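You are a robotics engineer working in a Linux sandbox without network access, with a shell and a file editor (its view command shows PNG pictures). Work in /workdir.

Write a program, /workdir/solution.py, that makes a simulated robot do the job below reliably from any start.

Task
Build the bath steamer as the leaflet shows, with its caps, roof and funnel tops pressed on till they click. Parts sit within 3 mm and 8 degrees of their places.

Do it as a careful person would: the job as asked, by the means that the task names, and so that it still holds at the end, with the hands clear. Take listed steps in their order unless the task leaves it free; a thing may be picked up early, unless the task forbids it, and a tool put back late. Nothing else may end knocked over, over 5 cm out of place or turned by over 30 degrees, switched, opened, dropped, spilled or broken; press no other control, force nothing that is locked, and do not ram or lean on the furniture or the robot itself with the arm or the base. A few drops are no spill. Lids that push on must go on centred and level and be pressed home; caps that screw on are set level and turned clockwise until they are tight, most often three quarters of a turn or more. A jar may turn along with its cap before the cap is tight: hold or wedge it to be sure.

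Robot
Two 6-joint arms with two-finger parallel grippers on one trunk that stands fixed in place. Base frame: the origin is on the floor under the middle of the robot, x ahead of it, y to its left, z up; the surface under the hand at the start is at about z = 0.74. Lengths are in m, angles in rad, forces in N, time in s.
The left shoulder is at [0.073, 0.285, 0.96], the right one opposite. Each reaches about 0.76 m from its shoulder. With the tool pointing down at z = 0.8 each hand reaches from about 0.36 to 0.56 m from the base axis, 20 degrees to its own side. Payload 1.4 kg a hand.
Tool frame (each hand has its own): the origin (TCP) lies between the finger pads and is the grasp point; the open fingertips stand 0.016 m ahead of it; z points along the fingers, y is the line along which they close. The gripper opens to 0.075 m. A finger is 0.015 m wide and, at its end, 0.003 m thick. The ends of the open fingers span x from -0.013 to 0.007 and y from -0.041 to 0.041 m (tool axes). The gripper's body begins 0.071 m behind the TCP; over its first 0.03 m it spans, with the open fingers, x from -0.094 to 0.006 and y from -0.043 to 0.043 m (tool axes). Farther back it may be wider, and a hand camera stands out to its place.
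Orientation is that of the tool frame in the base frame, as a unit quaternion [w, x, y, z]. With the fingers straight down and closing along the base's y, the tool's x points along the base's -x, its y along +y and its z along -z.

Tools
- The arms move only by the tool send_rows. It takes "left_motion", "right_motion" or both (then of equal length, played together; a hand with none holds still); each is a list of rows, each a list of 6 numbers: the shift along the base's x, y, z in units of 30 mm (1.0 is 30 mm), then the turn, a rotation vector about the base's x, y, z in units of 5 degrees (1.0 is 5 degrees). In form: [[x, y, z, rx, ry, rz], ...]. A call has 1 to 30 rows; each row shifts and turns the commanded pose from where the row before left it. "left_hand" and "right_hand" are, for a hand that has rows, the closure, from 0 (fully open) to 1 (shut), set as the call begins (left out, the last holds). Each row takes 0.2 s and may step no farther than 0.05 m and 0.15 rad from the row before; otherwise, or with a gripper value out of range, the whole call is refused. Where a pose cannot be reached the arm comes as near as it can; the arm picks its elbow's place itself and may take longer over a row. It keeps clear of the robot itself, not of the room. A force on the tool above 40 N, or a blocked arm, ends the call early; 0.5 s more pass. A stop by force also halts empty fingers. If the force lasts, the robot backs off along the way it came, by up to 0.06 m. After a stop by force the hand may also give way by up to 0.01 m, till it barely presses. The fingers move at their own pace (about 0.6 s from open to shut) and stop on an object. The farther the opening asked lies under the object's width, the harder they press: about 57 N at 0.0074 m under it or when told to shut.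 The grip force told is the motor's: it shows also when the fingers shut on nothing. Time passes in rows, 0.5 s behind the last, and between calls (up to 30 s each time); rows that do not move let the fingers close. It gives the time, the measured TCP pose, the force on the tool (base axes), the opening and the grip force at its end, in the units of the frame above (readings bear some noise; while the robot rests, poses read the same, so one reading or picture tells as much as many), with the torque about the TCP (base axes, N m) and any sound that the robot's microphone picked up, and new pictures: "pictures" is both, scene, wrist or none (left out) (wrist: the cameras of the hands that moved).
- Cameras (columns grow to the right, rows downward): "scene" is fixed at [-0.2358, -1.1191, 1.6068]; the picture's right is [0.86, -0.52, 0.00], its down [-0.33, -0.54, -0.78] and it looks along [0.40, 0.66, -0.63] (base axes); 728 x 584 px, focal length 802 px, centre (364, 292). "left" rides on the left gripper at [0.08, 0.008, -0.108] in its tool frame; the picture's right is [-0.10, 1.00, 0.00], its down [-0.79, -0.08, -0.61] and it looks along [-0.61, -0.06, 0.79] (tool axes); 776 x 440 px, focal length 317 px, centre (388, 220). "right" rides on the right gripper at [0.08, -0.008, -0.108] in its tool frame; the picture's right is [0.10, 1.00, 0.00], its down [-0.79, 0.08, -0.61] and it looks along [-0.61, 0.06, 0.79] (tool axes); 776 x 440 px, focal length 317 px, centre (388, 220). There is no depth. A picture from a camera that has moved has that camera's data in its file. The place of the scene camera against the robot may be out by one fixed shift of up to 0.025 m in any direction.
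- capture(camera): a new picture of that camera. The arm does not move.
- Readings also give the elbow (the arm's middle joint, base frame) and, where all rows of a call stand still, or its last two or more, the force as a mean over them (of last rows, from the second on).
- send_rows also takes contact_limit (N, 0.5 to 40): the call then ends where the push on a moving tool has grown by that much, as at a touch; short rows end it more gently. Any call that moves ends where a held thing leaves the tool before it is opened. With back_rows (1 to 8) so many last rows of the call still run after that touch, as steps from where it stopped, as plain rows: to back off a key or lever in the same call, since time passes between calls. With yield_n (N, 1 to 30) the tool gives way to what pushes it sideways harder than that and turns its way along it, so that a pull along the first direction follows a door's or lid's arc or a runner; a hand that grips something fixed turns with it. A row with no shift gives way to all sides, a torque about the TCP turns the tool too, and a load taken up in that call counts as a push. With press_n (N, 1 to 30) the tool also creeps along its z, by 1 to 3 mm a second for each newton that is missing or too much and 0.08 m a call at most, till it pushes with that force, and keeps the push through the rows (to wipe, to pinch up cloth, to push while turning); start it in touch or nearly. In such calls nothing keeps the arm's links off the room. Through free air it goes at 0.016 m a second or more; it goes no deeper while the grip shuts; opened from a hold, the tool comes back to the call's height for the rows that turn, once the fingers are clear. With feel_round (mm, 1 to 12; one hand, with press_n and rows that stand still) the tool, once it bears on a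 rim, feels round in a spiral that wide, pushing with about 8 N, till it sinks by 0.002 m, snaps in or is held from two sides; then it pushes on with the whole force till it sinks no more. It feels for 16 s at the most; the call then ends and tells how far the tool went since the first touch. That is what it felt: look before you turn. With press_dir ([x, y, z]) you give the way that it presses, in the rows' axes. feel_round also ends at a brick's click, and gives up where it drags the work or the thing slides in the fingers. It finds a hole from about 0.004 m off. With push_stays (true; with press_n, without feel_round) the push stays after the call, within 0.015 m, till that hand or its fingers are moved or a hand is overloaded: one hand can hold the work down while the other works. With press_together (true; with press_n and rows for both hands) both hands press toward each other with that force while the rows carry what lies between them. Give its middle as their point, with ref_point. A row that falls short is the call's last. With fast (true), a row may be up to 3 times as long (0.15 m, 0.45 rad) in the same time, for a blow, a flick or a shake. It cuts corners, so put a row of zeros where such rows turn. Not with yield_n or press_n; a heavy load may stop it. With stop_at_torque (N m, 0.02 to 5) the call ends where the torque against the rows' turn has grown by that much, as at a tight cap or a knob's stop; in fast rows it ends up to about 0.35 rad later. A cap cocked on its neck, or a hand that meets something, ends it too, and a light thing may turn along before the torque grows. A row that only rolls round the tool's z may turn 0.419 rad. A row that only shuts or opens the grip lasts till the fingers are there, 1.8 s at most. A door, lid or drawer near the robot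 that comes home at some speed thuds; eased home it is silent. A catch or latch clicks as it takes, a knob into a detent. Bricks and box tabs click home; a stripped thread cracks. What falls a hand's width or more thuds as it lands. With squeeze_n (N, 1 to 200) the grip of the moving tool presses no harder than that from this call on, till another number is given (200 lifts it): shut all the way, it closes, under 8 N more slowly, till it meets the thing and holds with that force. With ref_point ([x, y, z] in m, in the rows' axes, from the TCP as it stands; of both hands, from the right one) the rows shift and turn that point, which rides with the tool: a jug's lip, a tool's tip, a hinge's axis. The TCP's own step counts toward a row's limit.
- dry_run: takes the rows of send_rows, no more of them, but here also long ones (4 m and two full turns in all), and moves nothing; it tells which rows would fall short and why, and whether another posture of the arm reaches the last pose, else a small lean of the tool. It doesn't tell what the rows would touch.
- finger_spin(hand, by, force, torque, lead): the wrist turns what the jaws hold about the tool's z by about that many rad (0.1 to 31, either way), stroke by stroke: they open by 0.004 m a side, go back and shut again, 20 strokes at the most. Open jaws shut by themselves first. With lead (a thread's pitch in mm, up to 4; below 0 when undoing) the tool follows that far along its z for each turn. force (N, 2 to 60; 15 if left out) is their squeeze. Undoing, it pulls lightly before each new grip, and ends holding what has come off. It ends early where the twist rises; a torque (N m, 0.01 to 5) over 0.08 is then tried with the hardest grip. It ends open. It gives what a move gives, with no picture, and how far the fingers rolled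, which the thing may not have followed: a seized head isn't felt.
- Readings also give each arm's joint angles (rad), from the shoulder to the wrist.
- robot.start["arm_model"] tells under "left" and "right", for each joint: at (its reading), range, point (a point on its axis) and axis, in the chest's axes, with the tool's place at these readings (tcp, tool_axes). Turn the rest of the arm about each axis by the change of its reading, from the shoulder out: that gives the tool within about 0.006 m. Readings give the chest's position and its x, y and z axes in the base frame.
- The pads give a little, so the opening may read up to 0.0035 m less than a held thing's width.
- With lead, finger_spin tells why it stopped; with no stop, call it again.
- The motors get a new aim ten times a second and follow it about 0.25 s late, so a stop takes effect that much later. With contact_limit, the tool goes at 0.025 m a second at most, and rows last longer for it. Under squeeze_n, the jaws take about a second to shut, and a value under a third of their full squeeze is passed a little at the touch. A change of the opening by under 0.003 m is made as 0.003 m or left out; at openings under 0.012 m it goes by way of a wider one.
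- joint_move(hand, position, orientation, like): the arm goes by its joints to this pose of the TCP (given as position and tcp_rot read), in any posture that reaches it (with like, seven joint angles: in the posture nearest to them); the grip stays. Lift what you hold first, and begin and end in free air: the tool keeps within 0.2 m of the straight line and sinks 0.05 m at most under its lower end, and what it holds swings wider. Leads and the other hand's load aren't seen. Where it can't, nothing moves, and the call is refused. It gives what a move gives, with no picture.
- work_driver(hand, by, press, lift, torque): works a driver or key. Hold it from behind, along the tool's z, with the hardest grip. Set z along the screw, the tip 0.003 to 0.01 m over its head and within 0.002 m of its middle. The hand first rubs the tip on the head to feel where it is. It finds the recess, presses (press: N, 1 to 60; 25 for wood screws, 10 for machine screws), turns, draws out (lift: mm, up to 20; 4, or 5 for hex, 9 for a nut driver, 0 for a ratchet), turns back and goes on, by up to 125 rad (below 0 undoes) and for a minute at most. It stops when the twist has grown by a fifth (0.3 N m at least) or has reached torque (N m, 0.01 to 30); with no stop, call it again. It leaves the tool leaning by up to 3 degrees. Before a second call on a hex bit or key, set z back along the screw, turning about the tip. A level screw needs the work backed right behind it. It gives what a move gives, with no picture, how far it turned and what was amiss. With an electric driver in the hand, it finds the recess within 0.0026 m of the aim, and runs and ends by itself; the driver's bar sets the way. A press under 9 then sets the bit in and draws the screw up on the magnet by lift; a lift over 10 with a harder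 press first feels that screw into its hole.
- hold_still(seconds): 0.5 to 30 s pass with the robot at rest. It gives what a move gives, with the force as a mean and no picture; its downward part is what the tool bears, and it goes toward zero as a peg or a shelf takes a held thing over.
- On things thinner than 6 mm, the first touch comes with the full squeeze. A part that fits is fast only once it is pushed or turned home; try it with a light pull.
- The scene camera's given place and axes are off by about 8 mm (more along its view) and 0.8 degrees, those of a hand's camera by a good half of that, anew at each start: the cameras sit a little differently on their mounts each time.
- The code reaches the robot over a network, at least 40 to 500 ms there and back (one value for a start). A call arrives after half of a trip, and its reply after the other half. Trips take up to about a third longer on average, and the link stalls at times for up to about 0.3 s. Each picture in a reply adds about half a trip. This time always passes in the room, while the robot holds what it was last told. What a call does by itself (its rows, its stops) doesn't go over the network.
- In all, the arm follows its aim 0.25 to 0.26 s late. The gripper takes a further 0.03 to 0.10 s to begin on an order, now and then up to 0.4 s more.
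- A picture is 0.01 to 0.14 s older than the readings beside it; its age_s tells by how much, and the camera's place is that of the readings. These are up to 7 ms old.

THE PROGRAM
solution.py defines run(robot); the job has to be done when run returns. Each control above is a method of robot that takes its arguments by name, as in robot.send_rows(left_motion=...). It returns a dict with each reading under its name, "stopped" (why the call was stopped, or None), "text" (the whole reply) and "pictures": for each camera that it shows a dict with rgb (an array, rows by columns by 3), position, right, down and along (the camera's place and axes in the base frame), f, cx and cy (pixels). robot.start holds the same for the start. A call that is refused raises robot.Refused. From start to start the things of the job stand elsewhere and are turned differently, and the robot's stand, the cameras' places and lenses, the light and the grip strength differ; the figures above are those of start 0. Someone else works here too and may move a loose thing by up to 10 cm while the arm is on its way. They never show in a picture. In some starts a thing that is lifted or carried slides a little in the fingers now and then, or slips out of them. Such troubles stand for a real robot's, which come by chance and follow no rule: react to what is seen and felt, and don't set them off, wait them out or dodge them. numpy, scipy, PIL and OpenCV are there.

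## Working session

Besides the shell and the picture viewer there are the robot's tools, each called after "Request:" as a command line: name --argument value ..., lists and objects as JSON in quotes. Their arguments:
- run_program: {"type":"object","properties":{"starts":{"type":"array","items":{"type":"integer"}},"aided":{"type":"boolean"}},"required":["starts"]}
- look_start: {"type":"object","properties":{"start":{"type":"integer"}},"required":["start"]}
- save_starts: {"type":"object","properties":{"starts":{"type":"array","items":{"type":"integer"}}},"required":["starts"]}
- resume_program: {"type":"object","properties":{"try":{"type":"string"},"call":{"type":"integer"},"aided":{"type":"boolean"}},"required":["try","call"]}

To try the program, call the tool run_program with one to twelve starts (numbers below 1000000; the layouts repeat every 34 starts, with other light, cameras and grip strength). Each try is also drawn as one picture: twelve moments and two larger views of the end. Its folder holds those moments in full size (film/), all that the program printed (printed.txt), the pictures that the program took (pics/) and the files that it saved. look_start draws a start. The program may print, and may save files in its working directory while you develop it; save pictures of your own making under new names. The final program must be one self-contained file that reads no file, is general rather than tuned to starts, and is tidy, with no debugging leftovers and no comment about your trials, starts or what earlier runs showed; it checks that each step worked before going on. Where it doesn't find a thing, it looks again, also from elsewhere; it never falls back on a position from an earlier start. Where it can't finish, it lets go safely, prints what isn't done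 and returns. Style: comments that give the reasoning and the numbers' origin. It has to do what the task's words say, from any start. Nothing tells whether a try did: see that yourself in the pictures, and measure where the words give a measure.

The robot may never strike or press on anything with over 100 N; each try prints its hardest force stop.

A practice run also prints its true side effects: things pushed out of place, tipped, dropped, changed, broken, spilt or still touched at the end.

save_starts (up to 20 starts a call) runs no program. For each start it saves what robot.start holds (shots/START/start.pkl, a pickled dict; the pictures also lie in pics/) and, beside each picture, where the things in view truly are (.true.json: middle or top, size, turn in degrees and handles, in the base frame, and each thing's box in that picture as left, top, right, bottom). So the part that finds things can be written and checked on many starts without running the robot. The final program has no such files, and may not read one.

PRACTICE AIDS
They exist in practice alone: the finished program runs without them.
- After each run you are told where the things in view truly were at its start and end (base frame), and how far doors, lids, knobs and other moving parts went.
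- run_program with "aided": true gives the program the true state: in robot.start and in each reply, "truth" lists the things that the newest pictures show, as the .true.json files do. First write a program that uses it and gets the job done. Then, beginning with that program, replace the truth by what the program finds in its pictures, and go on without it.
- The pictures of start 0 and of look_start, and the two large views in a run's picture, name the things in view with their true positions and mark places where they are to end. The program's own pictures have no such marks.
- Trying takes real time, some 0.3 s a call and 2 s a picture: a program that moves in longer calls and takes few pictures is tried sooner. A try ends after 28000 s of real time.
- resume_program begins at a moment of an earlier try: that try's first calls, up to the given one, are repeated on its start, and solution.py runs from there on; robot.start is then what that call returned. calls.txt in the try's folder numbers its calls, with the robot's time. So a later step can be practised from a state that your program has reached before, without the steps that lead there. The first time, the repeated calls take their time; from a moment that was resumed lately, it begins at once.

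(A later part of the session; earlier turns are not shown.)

```bash
cd /workdir && cat src/e_plan.py
```

```text
# ---------------------------------------------------------------- the leaflet's steps

# parent: what the part sits on; at: where, in mm; entry: how far above that it
# is just clear of its pin or socket; click: whether it is a push fit.
Seat = collections.namedtuple("Seat", "kind parent at entry click", defaults=(False,))
MIDSHIPS, UPPER_DECK, RING = sum(PINS) / 2, MAIN_DECK + 30 + 9, 16


def on_pin(kind, x, z, click=False):
    return Seat(kind, "hull", (x, 0, z), PIN_TOP - z, click)


STEPS = [
    Seat("wheel", "hull", (POST_X, 0, 40), 15.7),
    *(Seat("cap", "hull", (POST_X, y, POST_TOP - 6), 6, True) for y in (POST_Y, -POST_Y)),
    on_pin("saloon", MIDSHIPS, MAIN_DECK),
    on_pin("deck", MIDSHIPS, MAIN_DECK + 30),
    *(on_pin(colour + " ring", x, UPPER_DECK + level * RING)
      for level, colours in enumerate((("red", "blue"), ("white", "white"), ("blue", "red")))
      for colour, x in zip(colours, PINS)),
    *(on_pin("funnel top", x, UPPER_DECK + 3 * RING, True) for x in PINS),
    Seat("wheelhouse", "deck", (FORE_STUD[0], 0, 8.6), FORE_STUD[2] - 8.6),
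    Seat("roof", "wheelhouse", (0, 0, 27.7), 6.6, True),
    Seat("mast", "hull", (*SOCKETS[0], MAIN_DECK), SOCKET_TOP - MAIN_DECK),
    Seat("lifebuoy", "deck", (AFT_STUD[0], 0, 8.6), AFT_STUD[2] - 8.6),
    Seat("sailor", "hull", (*SOCKETS[1], MAIN_DECK), SOCKET_TOP - MAIN_DECK),
    Seat("captain", "hull", (*SOCKETS[2], MAIN_DECK), SOCKET_TOP - MAIN_DECK)]


# ---------------------------------------------------------------- ways to hold things

# frame: the tool's, in the part's; pressed: whether the fingertips only bear on the part.
Grip = collections.namedtuple("Grip", "frame width cost pressed", defaults=(False,))
HEEL = np.array([4.8, 0.0, 15.6]) * MM      # the fingertips' corner that is lowest when they tilt forward
TILTS = np.array([0, 8, 15, 22, 28, 34, 40, 45, 50, 54, 58, 63, -8, -16, -26, -36, -42]) * DEG
# Round parts: diameter, height of the fingertips over the foot, and how unwelcome
# that hold is. The tips stay 2 mm over the table and 3 mm over a socket's rim.
WAISTS = {"roof": [(41.8, 2, 0)], "wheelhouse": [(36, 8, 0), (36, 16, 0.5)], "lifebuoy": [(31.4, 1.5, 0)],
          "funnel top": [(28.8, 6, 0)], "cap": [(22.6, 2, 0), (22.6, 4.5, 1)],
          "mast": [(19.6, 13, 0), (19.6, 17, 0.3), (6.4, 35, 1)],
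          **{kind: [(19.4, 12, 0), (19.4, 17, 0.5), (18.8, 33, 2)] for kind in ("sailor", "captain")},
          **{colour + " ring": [(24.6, 3, 0), (24.6, 8, 1)] for colour in ("red", "blue", "white")}}


def pinch(point, heading, tilt):
    """The tool with its lowest corner at a point's height and the upright line
    through that point well within the pads, whose tips are 11 mm wide."""
    tool = hand_pose(point, heading, tilt)
    back = 5.5 * MM * np.clip(1 - tilt / (60 * DEG), 0, 1) * np.array([np.cos(heading), np.sin(heading), 0])
    return shifted(tool, UP * 11 * MM * max(-np.sin(tilt), 0) - back - tool[:3, :3] @ HEEL)


def turns(count, axis=UP):
    return np.array([pose(rotation=rot(np.multiply(axis, 2 * np.pi * k / count))) for k in range(count)])


@functools.lru_cache(None)
def grips(kind):
    if kind == "wheel":     # by its side discs with the tips 2 mm clear of the hub, or else across the paddles
        return [Grip(hand_pose((-0.7 * MM, 0, 22 * MM), 0, 0), 44.2 * MM, 0)] + [
            Grip(pinch((0, -8 * MM * np.sin(tilt), -14 * MM), np.pi / 2, tilt), 51.6 * MM, 1.5) for tilt in TILTS]
    if kind in ("saloon", "deck"):      # the saloon high up, or the pins would meet the palm
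        width, height = (52, 17) if kind == "saloon" else (57.8, 2)
        return [Grip(pinch(np.array([x, 0, height]) * MM, heading, tilt), width * MM, (x / 45) ** 2)
                for x in (0, -25, 25, -50, 50, -70, 70) for tilt in TILTS
                for heading in ((0,) if kind == "saloon" else (0, np.pi))]
    every = [Grip(pinch(UP * height * MM, heading, tilt), width * MM, cost) for width, height, cost in WAISTS[kind]
             for tilt in TILTS for heading in np.arange(0, 360 if kind == "mast" else 1, 15) * DEG]
    return [grip for grip in every if way_out(kind, grip.frame, grip.width) is not None]


def from_above(frame, height, turns, width):
    """Grips on a fallen part, that high up its axis and turned from its direction by so many degrees."""
    point, heading = apply(frame, UP * height) - UP * 4 * MM, np.arctan2(frame[1, 2], frame[0, 2])
    return [Grip(inv(frame) @ pinch(point, heading + turn * DEG, tilt), width, 0) for turn in turns for tilt in TILTS]


def holds_on(thing):
    """The grips on a loose part. A round one that has fallen over can also be taken
    as it lies, by its waist or end to end, so as to be turned."""
    kind, frame = thing.kind, thing.frame
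    if kind not in WAISTS or frame[2, 2] > 0.9:
        return grips(kind)
    (width, height, _), length = WAISTS[kind][0], cloud(kind)[:, 2].max()
    more = from_above(frame, (height + 4) * MM, (0, 180), width * MM)
    if kind != "mast":
        more += from_above(frame, length / 2, (90, -90), length)
    return grips(kind) + [grip for grip in more
                          if grip.frame[2, 2] > -0.4 or way_out(kind, grip.frame, grip.width) is not None]


def way_out(kind, tool, width):
    """The step along the slot that opened fingers need, while they rise from a grip, to get past
    the mast's pennant; None if no step will do. All is in the part's frame."""
    if kind != "mast":
        return np.zeros(3)
    aloft = cloud(kind)[cloud(kind)[:, 2] > 70 * MM]
    heights = np.arange(0, 0.09, 6 * MM)[:, None, None]
    for step in np.outer((0, -0.025, 0.025), np.cross(tool[:3, 1], UP)):
        swept = (aloft - UP * heights - step * np.minimum(heights / HOVER, 1)).reshape(-1, 3)
        if all(distance(hand_bodies(side, opening, tool), points) > min(opening / 2 - 3.5 * MM, 4 * MM)
               for side in SIDES for opening, points in ((width, aloft), (width + LOOSE, swept), (width + WIDE, swept))):
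            return step
    return None


@functools.lru_cache(None)
def likenesses(kind):
    """The turns that leave a part looking the same."""
    if kind == "wheel":
        return (turns(2)[:, None] @ turns(60, (0, 1, 0))).reshape(-1, 4, 4)
    return turns(36 if kind in ROUND else 2 if kind == "saloon" else 1)


def alike(kind, frame, near):
    """The frame, turned in the ways that don't matter for this kind to be nearest to another."""
    def spun(start, axis):
        twist = Rotation.from_matrix((inv(start) @ near)[:3, :3]).as_quat()
        return start @ pose(rotation=rot(np.eye(3)[axis] * 2 * np.arctan2(twist[axis], twist[3])))

    if kind in ROUND:
        return spun(frame, 2)
    frames = [spun(f, 1) for f in frame @ turns(2)] if kind == "wheel" else frame @ likenesses(kind)
    return min(frames, key=lambda f: norm(gap(f, near)[3:]))


@functools.lru_cache(None)
def cloud(kind):
    """Points 3 to 4 mm apart on a part's edges and upper faces."""
    solids = [solid for solid in SHAPES[kind] if not solid.hollow]
    points = [np.linspace(*ends, 4) for solid in solids for ends in solid.edges]
    for solid in solids:
        low, high = solid.corners.min(0), solid.corners.max(0)
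        top = box(*(np.arange(low[i], high[i], 4 * MM) for i in (0, 1)), [high[2]])
        points.append(top[(top @ solid.planes[:, :3].T + solid.planes[:, 3]).max(1) < 1e-5])
    points = np.concatenate(points)
    return points[np.unique((points / (2 * MM)).round(), axis=0, return_index=True)[1]]


@functools.lru_cache(None)
def hindrance(kind):
    """The points of a part that a hand must miss. It comes from above, so it can't get
    under the pennant; and the mast, which is easily pushed awry, gets 3 mm more."""
    if kind != "mast":
        return cloud(kind)
    return np.r_[cloud(kind), box(range(-36, 7, 3), (-3, 3), range(10, 101, 5)) * MM,
                 lathe([(6.2, z) for z in range(30, 101, 5)], sides=8) * MM]


def distance(bodies, points, far=0.03):
    """How near the bodies come to the points; below 0 if they overlap."""
    for solids, frame in bodies:
        local = apply(inv(frame), points)
        for solid in solids:
            near = local[np.einsum("ij,ij->i", *2 * [local - solid.centre]) < (solid.radius + max(far, 0)) ** 2]
            far = (near @ solid.planes[:, :3].T + solid.planes[:, 3]).max(1).min(initial=far)
    return far


# ---------------------------------------------------------------- planning

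def polar(side, swing, radius, twist=0.0, tilt=0.0, z=0.97):
    """A tool pose by its bearing and distance from the shoulder; angles in degrees."""
    x, y = shoulder(side)[:2] + radius * np.array([np.cos(swing * DEG), np.sin(swing * DEG)])
    return hand_pose((x, y, z), (swing + twist) * DEG, tilt * DEG)


# An idle arm waits drawn in; the left one can't swing out, as a wall is there.
PARKED = {"left": polar("left", 0, 0.15), "right": polar("right", -60, 0.19)}
Plan = collections.namedtuple("Plan", "cost side grip pick place")
NO_PLAN = Plan(np.inf, *[None] * 4)
WIDE, LOOSE = 14 * MM, 5 * MM       # how much wider than a part the fingers take it, and let it go
HOVER = 45 * MM                     # how far the hand comes straight down and goes straight up


class Room:
    """What a hand has to keep clear of; things in 'gone' are left out."""

    def __init__(self, world, gone=()):
        self.world = world
        clouds = {thing: apply(thing.frame, hindrance(thing.kind)) for thing in world.known()}
        self.points = np.concatenate([np.zeros((0, 3))] + [clouds[thing] for thing in clouds if thing not in gone])
        table = world.tabletop(clouds.values())
        # Where no table was seen, there is the wall on the left and, ahead, the
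        # leaflet, which leans back by 23 degrees and is 0.28 m high.
        x, y = CELLS[:, :2].T.reshape(2, *GRID)
        beyond = (table == 0) & (x > 0.53)
        self.heights = TABLE_Z + np.minimum(CELL * np.cumsum(beyond, 0) / np.tan(23 * DEG), 0.29) * beyond
        self.heights[y > y[table > 0].max(initial=0.42)] = 2.0
        table[cell_of(self.points)] = 0
        for thing in world.things:      # one that has gone astray may be anywhere within 10 cm
            if thing.frame is None and thing.last is not None:
                points, away = apply(thing.last, cloud(thing.kind)), np.ones(GRID, np.uint8)
                away[cell_of(points)] = 0
                near = CELL * cv2.distanceTransform(away, cv2.DIST_L2, 5) < 0.11
                self.heights[near] = self.heights[near].clip(TABLE_Z + np.ptp(points[:, 2]) + 0.04)
                table[near] = 0
        self.free = CELL * cv2.distanceTransform(table, cv2.DIST_L2, 5)     # to the nearest thing or edge

    def clearance(self, side, tool, opening, load=()):
        """How far the hand and its load are from other things; -1 if they meet the room or the robot."""
        read, places, axes = chain(side, self.world.joints(side, tool))
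        # The fifth joint's motor juts out ahead of the wrist.
        motor = apply(tool @ inv(read), places[4] + 0.07 * SIDES[side] * axes[4]) + box(*[(-0.03, 0.03)] * 3)
        bodies = hand_bodies(side, min(opening, 0.075), tool)
        corners = np.concatenate([apply(frame, s.corners) for solids, frame in bodies for s in solids] + [motor])
        floor = self.heights[cell_of(corners)] + np.where(norm(corners - tool[:3, 3], axis=1) > 0.05, 2 * MM, -3 * MM)
        # The robot keeps the hands out of a box round its shelf, going by its readings.
        x, y, z = apply(read @ inv(tool), corners).T
        idle = PARKED["left" if side == "right" else "right"] @ pose((-0.03, 0, 0))
        by_idle = (abs(apply(inv(idle), corners)[:, :2]) < (0.14, 0.08)).all(1) & (z > idle[2, 3] - 0.04)
        by_shelf = np.max([x - 0.168, abs(y) - 0.47, z - 0.862], 0).min()
        if by_shelf < 0 or ((corners[:, 2] < floor) | by_idle).any():
            return -1.0
        bodies += [(solids, tool @ place) for solids, place in load]
        near = self.points[(abs(self.points - tool[:3, 3]) < 0.2).all(1)]
        return distance(bodies, near, min(MM + 0.4 * by_shelf, 0.03))

    def strains(self, side, tools, rise):
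        """The cost of each tool pose to the arm, there and that much higher; infinite out of reach."""
        higher = tools.copy()
        higher[..., 2, 3] += rise
        room = self.world.leeway(side, np.array([tools, higher])).min(0)
        tilt = np.arctan2(-tools[..., 2, 0], -tools[..., 2, 2]) / DEG
        # The more the hand tilts, the flatter its camera looks and the less it tells of depth.
        cost = 5 * (0.3 - room).clip(0) + ((tilt - 5) / 30) ** 2
        # And if the camera is over the robot's shelf, that hides what the fingers go for.
        sight = (tools @ np.r_[0.75 * MOUNTS[side][:3, 3], 1])[..., 0]
        cost += 1.5 * ((0.195 - sight) / 0.02).clip(0, 1) * (abs(tools[..., 1, 3]) < 0.47)
        return np.where((room > 0.01) & (abs(tools[..., 2, 1]) < 0.12) & (abs(tilt) < 66), cost, np.inf)

    def spare(self, kind, frame):
        """How much bare table there would be round a part."""
        return self.free[cell_of(apply(frame, cloud(kind)[::1 + len(cloud(kind)) // 300]))].min()

    def spots(self, kind, rest):
        """Poses in which a part can be set down with room round it."""
        level = kind in ROUND and abs(rest[2, 2]) > 0.9
        places = box(np.arange(0.26, 0.62, 0.05), np.arange(-0.65, 0.36, 0.05), [0])[:, :2]
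        places = sorted(places, key=lambda p: -min(self.free[cell_of(p)], 0.1) + 0.05 * abs(p[0] - 0.4))
        frames = [upright(*place, yaw) @ rest for place in places
                  for yaw in np.arange(0, 1 if level else 180 if kind in ("saloon", "wheel") else 360, 30) * DEG]
        return [frame for frame in frames if self.spare(kind, frame) > 0.025]


def crowding(clear):
    """The cost of a hand's coming that near to other things."""
    return (max(8 * MM - clear, 0) / (4 * MM)) ** 2 if clear > 0.5 * MM else np.inf


class Stances:
    """The tool poses that hold a part in one pose, by arm, grip and likeness.
    Nearness to other things is slow to find, so it is added to a pose's cost
    only when that pose is the cheapest so far."""

    def __init__(self, room, kind, frame, holds, extra=WIDE, rise=0.0, sides=tuple(SIDES)):
        self.room, self.holds, self.extra, self.frame = room, holds, extra, frame
        self.tools = (frame @ likenesses(kind))[None] @ np.array([grip.frame for grip in holds])[:, None]
        self.costs = np.array([room.strains(side, self.tools, max(rise, HOVER)) for side in SIDES])
        self.costs += np.array([grip.cost for grip in holds])[:, None] / 2
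        self.costs[[side not in sides for side in SIDES]] = np.inf
        for side, tool in room.world.failed:
            again = (norm(self.tools[..., :3, 3] - tool[:3, 3], axis=-1) < 0.03) & (
                norm(self.tools[..., :3, :3] - tool[:3, :3], axis=(-2, -1)) < 0.4)
            self.costs[list(SIDES).index(side)] += 3 * again
        self.least, self.checked = self.costs.min(2), set()

    def best(self, key):
        return self.tools[key[1], self.costs[key].argmin()]

    def sure(self, key):
        """Whether the cheapest pose for this arm and grip has its full cost; if not, it gets it."""
        index = (*key, self.costs[key].argmin())
        if index in self.checked:
            return True
        self.checked.add(index)
        clear = self.room.clearance(list(SIDES)[key[0]], self.best(key), self.holds[key[1]].width + self.extra)
        self.costs[index] += crowding(clear)
        self.least[key] = self.costs[key].min()
        return False


def cheapest(first, middles, last=None):
    """The best way to carry a part from first to one of the middles, counting
    the way on from there to last. Without first, it only takes hold of the middle."""
    if not middles:
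        return NO_PLAN
    least = np.array([middle.least for middle in middles])
    while True:
        legs = [least + end.least for end in (first, last) if end] or [least]
        totals = sum(leg.min((1, 2)) for leg in legs)
        n = totals.argmin()
        if totals[n] == np.inf:
            return NO_PLAN
        keys = [np.unravel_index(leg[n].argmin(), leg.shape[1:]) for leg in legs]
        if (all(end.sure(key) for end, key in zip((first, last), keys) if end)
                and all(middles[n].sure(key) for key in keys)):
            side, grip = keys[0]
            return Plan(totals[n], list(SIDES)[side], middles[n].holds[grip],
                        (first or middles[n]).best(keys[0]), middles[n].best(keys[0]))
        least[n] = middles[n].least


def parent_of(world, seat):
    return world.things[KIT.index(seat.parent)]


def seat_pose(world, seat):
    return parent_of(world, seat).frame @ pose(np.array(seat.at) * MM)


def seat_stances(room, seat, holds=None):
    return Stances(room, seat.kind, seat_pose(room.world, seat), holds or grips(seat.kind), LOOSE, (seat.entry + 12) * MM)


def berth_of(seat):
    """A seat's pose in the hull's frame."""
    below = [berth_of(other) for other in STEPS if other.kind == seat.parent]
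    return (below[0] if below else np.eye(4)) @ pose(np.array(seat.at) * MM)


@functools.lru_cache(None)
def openings(seat):
    """Tool poses in the hull's frame that fill a seat past all that is built by then, and their costs."""
    berth = berth_of(seat)
    built = np.concatenate([cloud("hull")] + [apply(berth_of(other), hindrance(other.kind))
                                              for other in STEPS[:STEPS.index(seat)]])
    built = built[built[:, 2] > berth[2, 3] + 10 * MM]
    ways = [(tool, grip.cost / 2 + crowding(distance(hand_bodies("right", grip.width + LOOSE, tool), built)))
            for grip in grips(seat.kind) for tool in berth @ likenesses(seat.kind) @ grip.frame]
    return tuple(map(np.array, zip(*(way for way in ways if way[1] < 4))))


def hardship(room, hull, seat):
    """How hard a seat will be to reach with the hull in this pose."""
    tools, costs = openings(seat)
    strains = [room.strains(side, hull @ tools, max((seat.entry + 12) * MM, HOVER)) for side in SIDES]
    return (strains + costs - costs.min()).min(initial=12)


def carrying(world, thing, seat, gone=()):
    """The best next move with a loose part, and whether that puts it in its seat.
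    Otherwise it is set down where either arm gets a better hold of it, or stood up."""
    room, kind, holds = Room(world, [thing, *gone]), thing.kind, holds_on(thing)
    first, last = Stances(room, kind, thing.frame, holds), seat_stances(room, seat, holds)
    direct = cheapest(first, [last])
    if direct.cost < 3.5 or cheapest(None, [last]).cost == np.inf:
        return direct, True
    for rest in rests(kind):
        stops = [Stances(room, kind, frame, holds) for frame in room.spots(kind, rest)]
        relay = cheapest(first, stops, last)
        if relay.cost < np.inf or direct.cost < np.inf or thing.frame[2, 2] > 0.9 or not stops:
            break
        if rest[2, 2] > 0.9:       # it can't be stood up at once, so it is first laid so that it can
            last = max(stops, key=lambda stop: np.isfinite(stop.least).sum())
    return (direct, True) if direct.cost < relay.cost + 1.5 else (relay._replace(cost=relay.cost + 1.5), False)


def handles(world, thing):
    """Holds for sliding a thing over the table. The steamer is gripped by an empty socket or by its wheel and
    the deck by a stud. Otherwise the fingertips just press on a part, best with their corners in its two holes."""
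    tilts, headings = TILTS[:11], np.arange(0, 360, 15) * DEG
    if thing is world.hull:
        taken = [other.seat.at[:2] for other in world.steamer() if other.seat]
        holds = [Grip(pinch(np.array([*socket, MAIN_DECK + 2]) * MM, heading, tilt), 27.4 * MM, 1)
                 for socket in SOCKETS if socket not in taken for heading in headings for tilt in tilts]
        if STEPS[0].at[:2] in taken:
            wheel = grips("wheel")[0]
            holds += [wheel._replace(frame=pose(np.array(STEPS[0].at) * MM) @ turn @ wheel.frame)
                      for turn in likenesses("wheel")]
        return holds
    if thing.kind == "mast" and thing.frame[2, 2] < 0.9:       # even aslant, as the closing pads turn its pole
        return from_above(thing.frame, 45 * MM, (0, 25, -25, 45, -45, 180, 155, -155, 135, -135), 11 * MM)
    top = {"saloon": 29.4, "deck": 8.6}.get(thing.kind, cloud(thing.kind)[:, 2].max() / MM)
    along, apart = {"saloon": ((0, -50, 50), 47), "deck": ((0, -25, 25), 47)}.get(thing.kind, ((0,), 16))
    places = [(x, apart * MM - WIDE, True) for x in along]
    places += [(x, 2 * radius * MM, False) for x, radius, _ in (AFT_STUD, FORE_STUD) if thing.kind == "deck"]
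    return [Grip(pinch(np.array([x, 0, top + 3]) * MM, heading, tilt), width,
                 6 * pressed * (x != 0 or abs(np.cos(heading)) > 0.1), pressed)
            for x, width, pressed in places for heading in headings for tilt in tilts]


def sliding(world, thing, trouble):
    """The best way to slide a thing over free table so as to lessen trouble(room, its pose)."""
    group = world.steamer() if thing is world.hull else [thing]
    room, holds, start = Room(world, group), handles(world, thing), thing.frame
    first, moves = Stances(Room(world), "hull", start, holds), []
    for x, y, turn in box(np.arange(-0.15, 0.04, 0.03), np.arange(-0.09, 0.1, 0.03), np.arange(-28, 29, 14) * DEG):
        step = np.array([x, y, 0, 0, 0, turn])
        spare = [min(room.spare(part.kind, nudged(start, step * share) @ inv(start) @ part.frame)
                     for part in group if part.kind in (thing.kind, "wheel")) for share in np.linspace(0, 1, 9)]
        if min(spare[1 + (spare[0] < CELL):]) >= np.clip(spare[0], CELL, 2 * CELL):
            effort = 8 * np.hypot(x, y) + abs(turn) + 50 * max(0.04 - spare[-1], 0)
            moves.append((trouble(room, nudged(start, step)) + effort, nudged(start, step)))
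    best = NO_PLAN
    for cost, end in sorted(moves, key=lambda move: move[0]):
        if cost < best.cost:
            plan = cheapest(first, [Stances(room, "hull", end, holds)])
            if cost + 0.3 * plan.cost < best.cost and all(
                    room.clearance(plan.side, nudged(plan.pick, gap(plan.place, plan.pick) * share), OPEN) > 3 * MM
                    for share in (0.2, 0.4, 0.6, 0.8)):
                best = plan._replace(cost=cost + 0.3 * plan.cost)
    return best


def towing(world, seats):
    """How to slide the steamer nearer, if one of the next seats is hard to reach and that helps."""
    def trouble(room, hull):
        return sum(max(hardship(room, hull, seat) - 1.5, 0) for seat in seats if "ring" not in seat.kind)

    room, hull = Room(world), world.hull.frame
    if max(hardship(room, hull, seat) for seat in seats[:4]) < 4:
        return NO_PLAN
    plan = sliding(world, world.hull, trouble)
    log("TOW", seats[0].kind, float(trouble(room, hull)), float(plan.cost), tilts_of(plan))  #DEV
    return plan if plan.cost < trouble(room, hull) - 1 else NO_PLAN


def fetching(world, thing):
    """How to drag a part that no grip reaches to where one does."""
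    holds = holds_on(thing)
    return sliding(world, thing, lambda room, frame: Stances(room, thing.kind, frame, holds).least.min())


def freeing(world, thing):
    """How to slide the steamer away from a part that lies too close by it for a hand."""
    points = apply(thing.frame, cloud(thing.kind))

    def trouble(_, hull):
        return 150 * (0.11 - distance([(world.hull.solids, hull)], points, 0.11))

    plan = sliding(world, world.hull, trouble)
    return plan if plan.cost < trouble(None, world.hull.frame) else NO_PLAN


def clearing(world, wanted, seat):
    """A loose part that keeps the hand from the wanted one or from its seat, and how to set it aside."""
    places = np.array([wanted.frame, seat_pose(world, seat)])[:, :3, 3]
    near = [thing for thing in world.known(wanted)
            if thing not in world.steamer() and norm(thing.frame[:3, 3] - places, axis=1).min() < 0.22]
    plan, direct = carrying(world, wanted, seat, near)
    if plan.cost == np.inf:
        return None, NO_PLAN
    access = plan if direct else cheapest(None, [seat_stances(Room(world, [wanted, *near]), seat)])
    hands = hand_bodies(plan.side, plan.grip.width + WIDE, plan.pick) + hand_bodies(access.side, access.grip.width, access.place)
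    clear = {thing: distance(hands, apply(thing.frame, hindrance(thing.kind))) for thing in near}
    for thing in sorted((thing for thing in near if clear[thing] < 0.02), key=clear.get):
        room, holds = Room(world, [thing]), holds_on(thing)
        first = Stances(room, thing.kind, thing.frame, holds)
        for rest in rests(thing.kind):
            plan = cheapest(first, [Stances(room, thing.kind, frame, holds) for frame in room.spots(thing.kind, rest)
                                    if norm(frame[:3, 3] - places, axis=1).min() > 0.2])
            if plan.cost < np.inf:
                return thing, plan
    return None, NO_PLAN
```

```bash
cd /workdir && cat src/f_arm.py src/y_dev.py
```

```text
# ---------------------------------------------------------------- moving

TOUCH = 9.0      # N; a rise in force that the joints' friction alone doesn't give


class Trouble(Exception):
    """A step didn't go as meant; the job looks again and has another go."""


class Arm:
    """One arm. Poses named 'tool' are true ones; 'read' and 'command' are as the motors have them."""

    def __init__(self, robot, world, side):
        self.robot, self.world, self.side = robot, world, side
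        self.mount = MOUNTS[side]
        self.held = self.hold = None       # the thing in the fingers, and its pose in the tool's frame
        self.width = 0.0                   # the opening with which it was taken
        self.trim = np.zeros(6)            # added to the aim to make up for friction and give
        self.clicks = 0
        self.note(robot.start)
        self.aim = self.command = self.read

    def note(self, reply):
        self.reply = reply
        turn = Rotation.from_quat(np.roll(reply[self.side + "_tcp_rot"], -1))
        self.read = pose(reply[self.side + "_position"], turn.as_matrix())
        self.opening = reply[self.side + "_grip_width"]
        self.force = np.array(reply[self.side + "_force"])
        self.picture = (reply.get("pictures") or {}).get(self.side)

    @property
    def tool(self):
        return self.world.tool(self.side, self.read)[0]

    @property
    def load(self):
        return [(self.held.solids, self.hold)] if self.held else []

    def send(self, commands, opening=None, **options):
        """Play commanded poses, one a row."""
        if opening is not None:
            options[self.side + "_hand"] = float(np.clip(1 - opening / OPEN, 0, 1))
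        rows = np.array([gap(b, a) for a, b in zip([self.command] + commands, commands)])
        options[self.side + "_motion"] = (rows / np.repeat((30 * MM, 5 * DEG), 3)).tolist()
        self.note(self.robot.send_rows(**options))
        self.clicks += any(sound in str(self.reply.get("heard")) for sound in ("snap", "click"))
        # After a stop or a row that fell short, the robot's next row starts from where it got to.
        stopped, short = self.reply["stopped"], "out of reach" in self.reply["text"]
        self.command = self.read if stopped or short else commands[-1]
        self.trim *= not (stopped or short)
        self.aim = nudged(self.command, -self.trim)
        sent(self, commands, options)  #DEV
        if self.held and self.opening < 0.6 * self.width:
            self.held.last, dropped, self.held = self.tool @ self.hold, self.held, None
            raise Trouble(f"the {dropped} slipped out of the fingers")
        if stopped or norm(gap(self.command, commands[-1])[:3]) > 0.02:
            raise Trouble(f"the {self.side} arm stopped: {stopped or 'out of reach'}")

    def play(self, way, pace=0.04, pictures="none", **options):
        """Follow a list of readings in rows of at most pace (m) and 0.13 rad."""
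        # A picture is older than the readings beside it, so the arm first comes to rest.
        way = [nudged(read, self.trim) for read in way + way[-1:] * 2 * (pictures != "none")]
        while way:
            commands = [self.command]
            while way and len(commands) <= 30:
                step = gap(way[0], commands[-1])
                count = 1 + int(max(norm(step[:3]) / pace, norm(step[3:]) / 0.13))
                commands.append(way.pop(0) if count == 1 else nudged(commands[-1], step / count))
            self.send(commands[1:], pictures="none" if way else pictures, **options)

    def move(self, tool, pace=0.02, **options):
        """Go straight to a pose."""
        self.play([self.world.reading(self.side, tool)], pace, **options)

    def steer(self, tool, level=0.6, height=0.0, turn=0.0, pace=0.01):
        """Move, and trim the next command by the given shares of the miss. What counts,
        and is returned, is by how much the held thing or else the fingertips miss."""
        self.move(tool, pace)
        point = pose(self.hold[:3, 3] if self.held else HEEL)
        miss, most = gap(self.tool @ point, tool @ point), np.repeat((20 * MM, 9 * DEG), 3)
        self.trim = (self.trim - miss * (level, level, height, turn, turn, turn)).clip(-most, most)
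        return miss[:3]

    def settle(self, tool, within, way=UP):
        """Come down on a pose in three steps, trimming the aim. A joint that reverses sticks and then
        jumps, so a miss is not steered out on the spot: the hand goes up and comes down once more."""
        idle = max(self.force[2], 0)
        for slack in (1, 1.5, 2, 3.5):
            for height in (6, 3, 0):
                miss = self.steer(shifted(tool, way * height * MM), 0.6, 0.5)
                if miss[2] > 3 * MM and self.force[2] > idle + TOUCH:
                    raise Trouble(f"the {self.side} hand has come down on something")
            if norm(miss[:2]) < within * slack and abs(miss[2]) < 1.3 * MM * slack:
                return
            log("  resettle", miss * 1e3, self.force)  #DEV
            if abs(self.trim[:3]).max() > 14 * MM:
                break
            self.move(shifted(tool, way * 11 * MM), 0.01)
        raise Trouble(f"the {self.side} hand doesn't get to its aim")

    def fingers(self, opening, **options):
        self.send([self.command] * 2, opening, **options)

    def raised(self, tool, height):
        """The pose that much higher, leaned outward as far as the wrist then needs."""
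        axis = np.cross(tool[:3, 3] - shoulder(self.side), UP)
        tools = np.array([nudged(tool, np.r_[UP * height, axis / norm(axis) * lean * DEG])
                          for lean in (*range(0, 46, 2), *range(-2, -20, -2))])
        return tools[np.minimum(self.world.leeway(self.side, tools), min(height, 0.05)).argmax()]

    def route(self, goal, opening):
        """Poses that lead to the goal: straight up as far as needed, across by the joints, and straight down."""
        world, side, room, start = self.world, self.side, Room(self.world), self.tool

        def climb(tool, level):
            height = max(level - tool[2, 3], 0)
            return [tool] + [self.raised(tool, h) for h in np.linspace(0, height, 1 + int(np.ceil(height / 0.025)))[1:]]

        def across(a, b):
            ends = world.joints(side, np.array([a, b]))
            count = 3 + int(max(norm(gap(b, a)[:3]) / 0.03, np.ptp(ends, axis=0).max() / 0.11))
            return [world.tool(side, chain(side, joints)[0])[0] for joints in np.linspace(*ends, count)[1:-1]]

        def risk(way):
            """By how much a way lacks 2 cm of clearance; right over its ends less will do."""
            aside = [min(norm(gap(tool, end) * (1, 1, 0, 0.1, 0.1, 0.1)) for end in (start, goal)) for tool in way]
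            clear = np.array([room.clearance(side, tool, opening, self.load) for tool in way])
            return (np.minimum(0.02, 0.5 * np.array(aside)) - clear).clip(0).sum() + 0.1 * (clear < 0).sum()

        ways = []
        levels = np.arange(max(start[2, 3], goal[2, 3]) - 0.06, 1.02, 0.03)
        for drawn_in, level in itertools.product((False, True), [min(start[2, 3], goal[2, 3]) + 0.02, *levels]):
            up, down = climb(start, level), climb(goal, level)
            stops = [up[-1], down[-1]]
            if drawn_in:       # round the leaflet, and away from the wall while the hand turns
                joints = world.joints(side, np.array(stops))
                joints[:, 0], joints[:, 1:5] = np.minimum(joints[:, 0].mean(), 0.5), (0.15, 1.6, 1.25, np.pi / 2)
                joints[:, 0] = joints[:, 0].clip(0.35 if side == "left" else -1)
                stops[1:1] = [chain(side, q)[0] for q in joints]
            middle = [tool for a, b in itertools.pairwise(stops) for tool in across(a, b)]
            # Each corner is given twice, as the lagging arm would cut it.
            ways.append((risk(middle), up[1:] + up[1:][-1:] + middle + down[1:][-1:] + down[::-1]))
            if ways[-1][0] < 0.002:
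                break
        worst, way = min(ways, key=lambda way: way[0])
        if worst > 0.02 or drawn_in: log("poor route", CALLS[0], float(worst), len(ways))  #DEV
        return way

    def travel(self, goal, opening=None, **options):
        if self.world.leeway(self.side, goal) < -0.2:
            raise Trouble(f"the {self.side} arm doesn't reach that far")
        way = self.route(goal, max(self.opening, opening or 0))
        self.trim[:] = 0
        self.play([self.world.reading(self.side, tool) for tool in way], 0.045, opening=opening, **options)
        # Friction leaves the arm up to 3 mm and 0.6 degrees off. More means that
        # something is in the way or, without a push, that the robot has cut a command short.
        miss, slack = gap(self.read, self.command), np.repeat((3 * MM, 0.6 * DEG), 3)
        if norm(miss / slack) > 3: log("  ! off", CALLS[0], miss * K6, self.force)  #DEV
        if norm(miss[:3]) > 8 * MM and norm(self.force) > 10:
            raise Trouble(f"the {self.side} hand has met something")
        self.aim = self.command = nudged(self.command, miss - miss.clip(-slack, slack))

    def rise(self, height, aside=0.0, **options):
        """Go up from where the hand is, which also ends any push downward."""
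        start = self.world.tool(self.side, self.aim)[0]
        start[2, 3] = self.tool[2, 3]
        start = shifted(start, aside)
        self.move(self.raised(start, height) if self.world.leeway(self.side, shifted(start, UP * height)) < -0.03
                  else shifted(start, UP * height), 0.012, **options)

    def view(self):
        """The newest picture, with the held thing measured in it."""
        picture = self.picture or self.robot.capture(camera=self.side)["pictures"][self.side]
        self.picture = None
        look = Look(self.world, self.side, picture, self.mount, self.opening)
        if self.held:
            self.measure_hold(look)
        return look

    def measure_hold(self, look):
        """The pads fix a thing across the fingers, but along them it can slide and swivel."""
        part = look.tool @ self.hold      # nor do they set how a round body is turned about its axis
        axis = part[:3, 1 if self.held.kind == "wheel" else 2] * (5 * DEG if self.held.kind in ("wheel", "mast") else 0)
        spin = np.r_[np.cross(axis, apply(look.tool, HEEL) - part[:3, 3]), axis]
        body, fits = [(self.held.solids, inv(pose(HEEL)) @ self.hold)], []
        for slack, span, reaches in ((1, 0, (5, 3, 2)), (4, 24, (10, 6, 4, 3, 2))):
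            prior = belief((1.5 * slack, 0.5, 0.7 * slack), (0.5, 0.7 * slack ** 2, 0.5), look.tool[:3, :3])
            prior = inv(inv(prior) + np.outer(spin, spin))
            fits.append(look.view.fit(body, look.tool @ pose(HEEL), look.others(), prior, span, reaches))
            if fits[-1].share > 0.7:
                break
        fit = fits[-1] if fits[-1].share > fits[0].share + 0.12 and fits[-1].support > fits[0].support + 8 else fits[0]
        note(look, self.held, fit, 1)  #DEV
        log("  hold", fit.share, gap(inv(look.tool) @ fit.frame, pose(HEEL)) * K6)  #DEV
        if fit.share > FOUND:
            self.hold = inv(look.tool) @ fit.frame @ body[0][1]
            look.seen.add(self.held)
        look.load = self.load

    def find_mount(self, shots):
        """The camera sits up to 2 cm off its given place, mostly along its view. The fingers'
        outline tells by how much, and is fitted from several distances so as not to lock on wrongly."""
        given, tries = MOUNTS[self.side], []
        views = [Look(self.world, self.side, picture, given, opening).view for picture, opening in shots]
        for depth in np.arange(-24, 25, 6) * MM:
            frame, prior, span, support = pose(given[:3, 2] * depth), belief(8, 0.3), 50, 0
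            for view, (_, opening) in zip(views, shots):
                view.frame = given
                fit = view.fit(gripper_bodies(self.side, opening), frame, [], prior, span,
                               (10, 6, 4, 3, 2) if span else (4, 3, 2))
                frame, prior, span, support = fit.frame, prior + fit.info, 0, support + fit.support
            tries.append((support, frame))
        self.mount = inv(max(tries, key=lambda t: t[0])[1]) @ given
        self.tries = tries  #DEV
        log("mount", gap(self.mount, given) * K6, np.array([t[0] for t in tries]))  #DEV

import pickle, time
K6=np.r_[[1e3]*3,[57.3]*3]
np.set_printoptions(precision=1,suppress=True,linewidth=200)
CALLS=[0]; SENT=[]; LOGS=[]; NPIC=[0]; QUIET=[False]
def log(*a):
    s=' '.join(('%.2f'%x if isinstance(x,float) else str(x)) for x in a)
    if QUIET[0]:
        with open('log.txt','a') as f: f.write(s+'\n')
    else: print(s)
def note(look,thing,fit,x):
    if hasattr(look.view,'last'): look.__dict__.setdefault('notes',[]).append((thing.kind,fit,x,look.view.last))
def sent(arm,batch,options):
    r=arm.reply
    SENT.append(dict(side=arm.side,cmd=batch[-1],read=arm.read,F=arm.force,T=r[arm.side+'_torque'],w=arm.opening,text=r['text'],n=CALLS[0],opt={k:v for k,v in options.items() if 'motion' not in k}))
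    extra={k:v for k,v in r.items() if not k.startswith(('left','right','chest')) and k not in('text','pictures','clock','truth','stops so far') and not k.startswith('stopped') and v}
    if 'out of reach' in r['text']: log('  !',CALLS[0],[l for l in r['text'].split('\n') if 'out of reach' in l][0][55:250])
    if extra: log('  !',CALLS[0],extra)
def drawlook(look,s=2):
    im=cv2.resize(look.view.rgb[:,:,::-1].clip(0,255).astype('u1'),None,fx=s,fy=s,interpolation=cv2.INTER_CUBIC)
    for kind,fit,x,last in getattr(look,'notes',[]):
        if x<0 and fit.share<.4: continue
        for a,b,su,m in zip(*last[:4]):
            cv2.circle(im,tuple(((a+.5)*s).astype(int).tolist()),1,(0,255,0) if su>.2 and abs(m)<1 else (0,0,255) if su>.2 else (255,0,255),-1)
    im=im[::-1,::-1].copy()
    for kind,fit,x,last in getattr(look,'notes',[]):
        if x>0 or fit.share>.4: cv2.putText(im,'%s %.2f'%(kind,fit.share),tuple(((look.view.size-last[0].max(0))*s).astype(int).tolist()),0,.5,(255,255,255),1)
    return im
def shown(look):
    cv2.imwrite('l%04d.jpg'%CALLS[0],drawlook(look))
    bad=['%s:%.2f'%(a,f.share) for a,f,x,_ in getattr(look,'notes',[]) if x>0 and f.share<.55]
    if bad: log('  look',CALLS[0],*bad)
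class Counted:
    def __init__(s,r): s.r=r; s.start=r.start; s.Refused=r.Refused
    def __getattr__(s,k):
        def f(**a):
            out=getattr(s.r,k)(**a); CALLS[0]+=1; return out
        return f
def tilts_of(p): return [round(np.arctan2(-T[2,0],-T[2,2])/DEG) for T in (p.pick,p.place)] if p.cost<np.inf else ''
def state(job):
    w=job.world
    return dict(errors=w.errors,spread=w.spread,bare=w.bare,looked=w.looked,failed=w.failed,things=[(t.frame,None if t.seat is None else [s is t.seat for s in STEPS].index(True),t.last,t.berth,t.votes) for t in w.things],
      arms={s:(a.mount,a.command,a.trim,a.hold,a.width,a.held and w.things.index(a.held)) for s,a in job.arms.items()},busy=job.arm.side,calls=CALLS[0])
def checkpoint(job):
    pickle.dump(state(job),open('c%04d.pkl'%CALLS[0],'wb'))
    if CALLS[0]>LIMIT[0]: raise SystemExit
def restore(w,c,job=None):
    w.errors,w.spread,w.bare,w.looked,w.failed=c['errors'],c['spread'],c['bare'],c['looked'],c['failed']
    for t,(f,s,l,b,v) in zip(w.things,c['things']): t.frame,t.seat,t.last,t.berth,t.votes=f,None if s is None else STEPS[s],l,b,v
    if job:
        for s,a in job.arms.items():
            a.mount,a.command,a.trim,a.hold,a.width,h=c['arms'][s]; a.picture=None; a.held=h and w.things[h]
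        job.arm=job.arms[c['busy']]; CALLS[0]=c['calls']
RESUME=None
LIMIT=[1200]
_run=run
def run(robot):
    QUIET[0]=True; t=time.time()
    if RESUME:
        import base64,zlib
        Job.survey=lambda job:restore(job.world,pickle.loads(zlib.decompress(base64.b64decode(RESUME))),job)
    try: _run(Counted(robot))
    except SystemExit: print('limit')
    finally:
        pickle.dump(SENT,open('sent.pkl','wb')); log('real',time.time()-t,'cpu',time.process_time(),'calls',CALLS[0])
```

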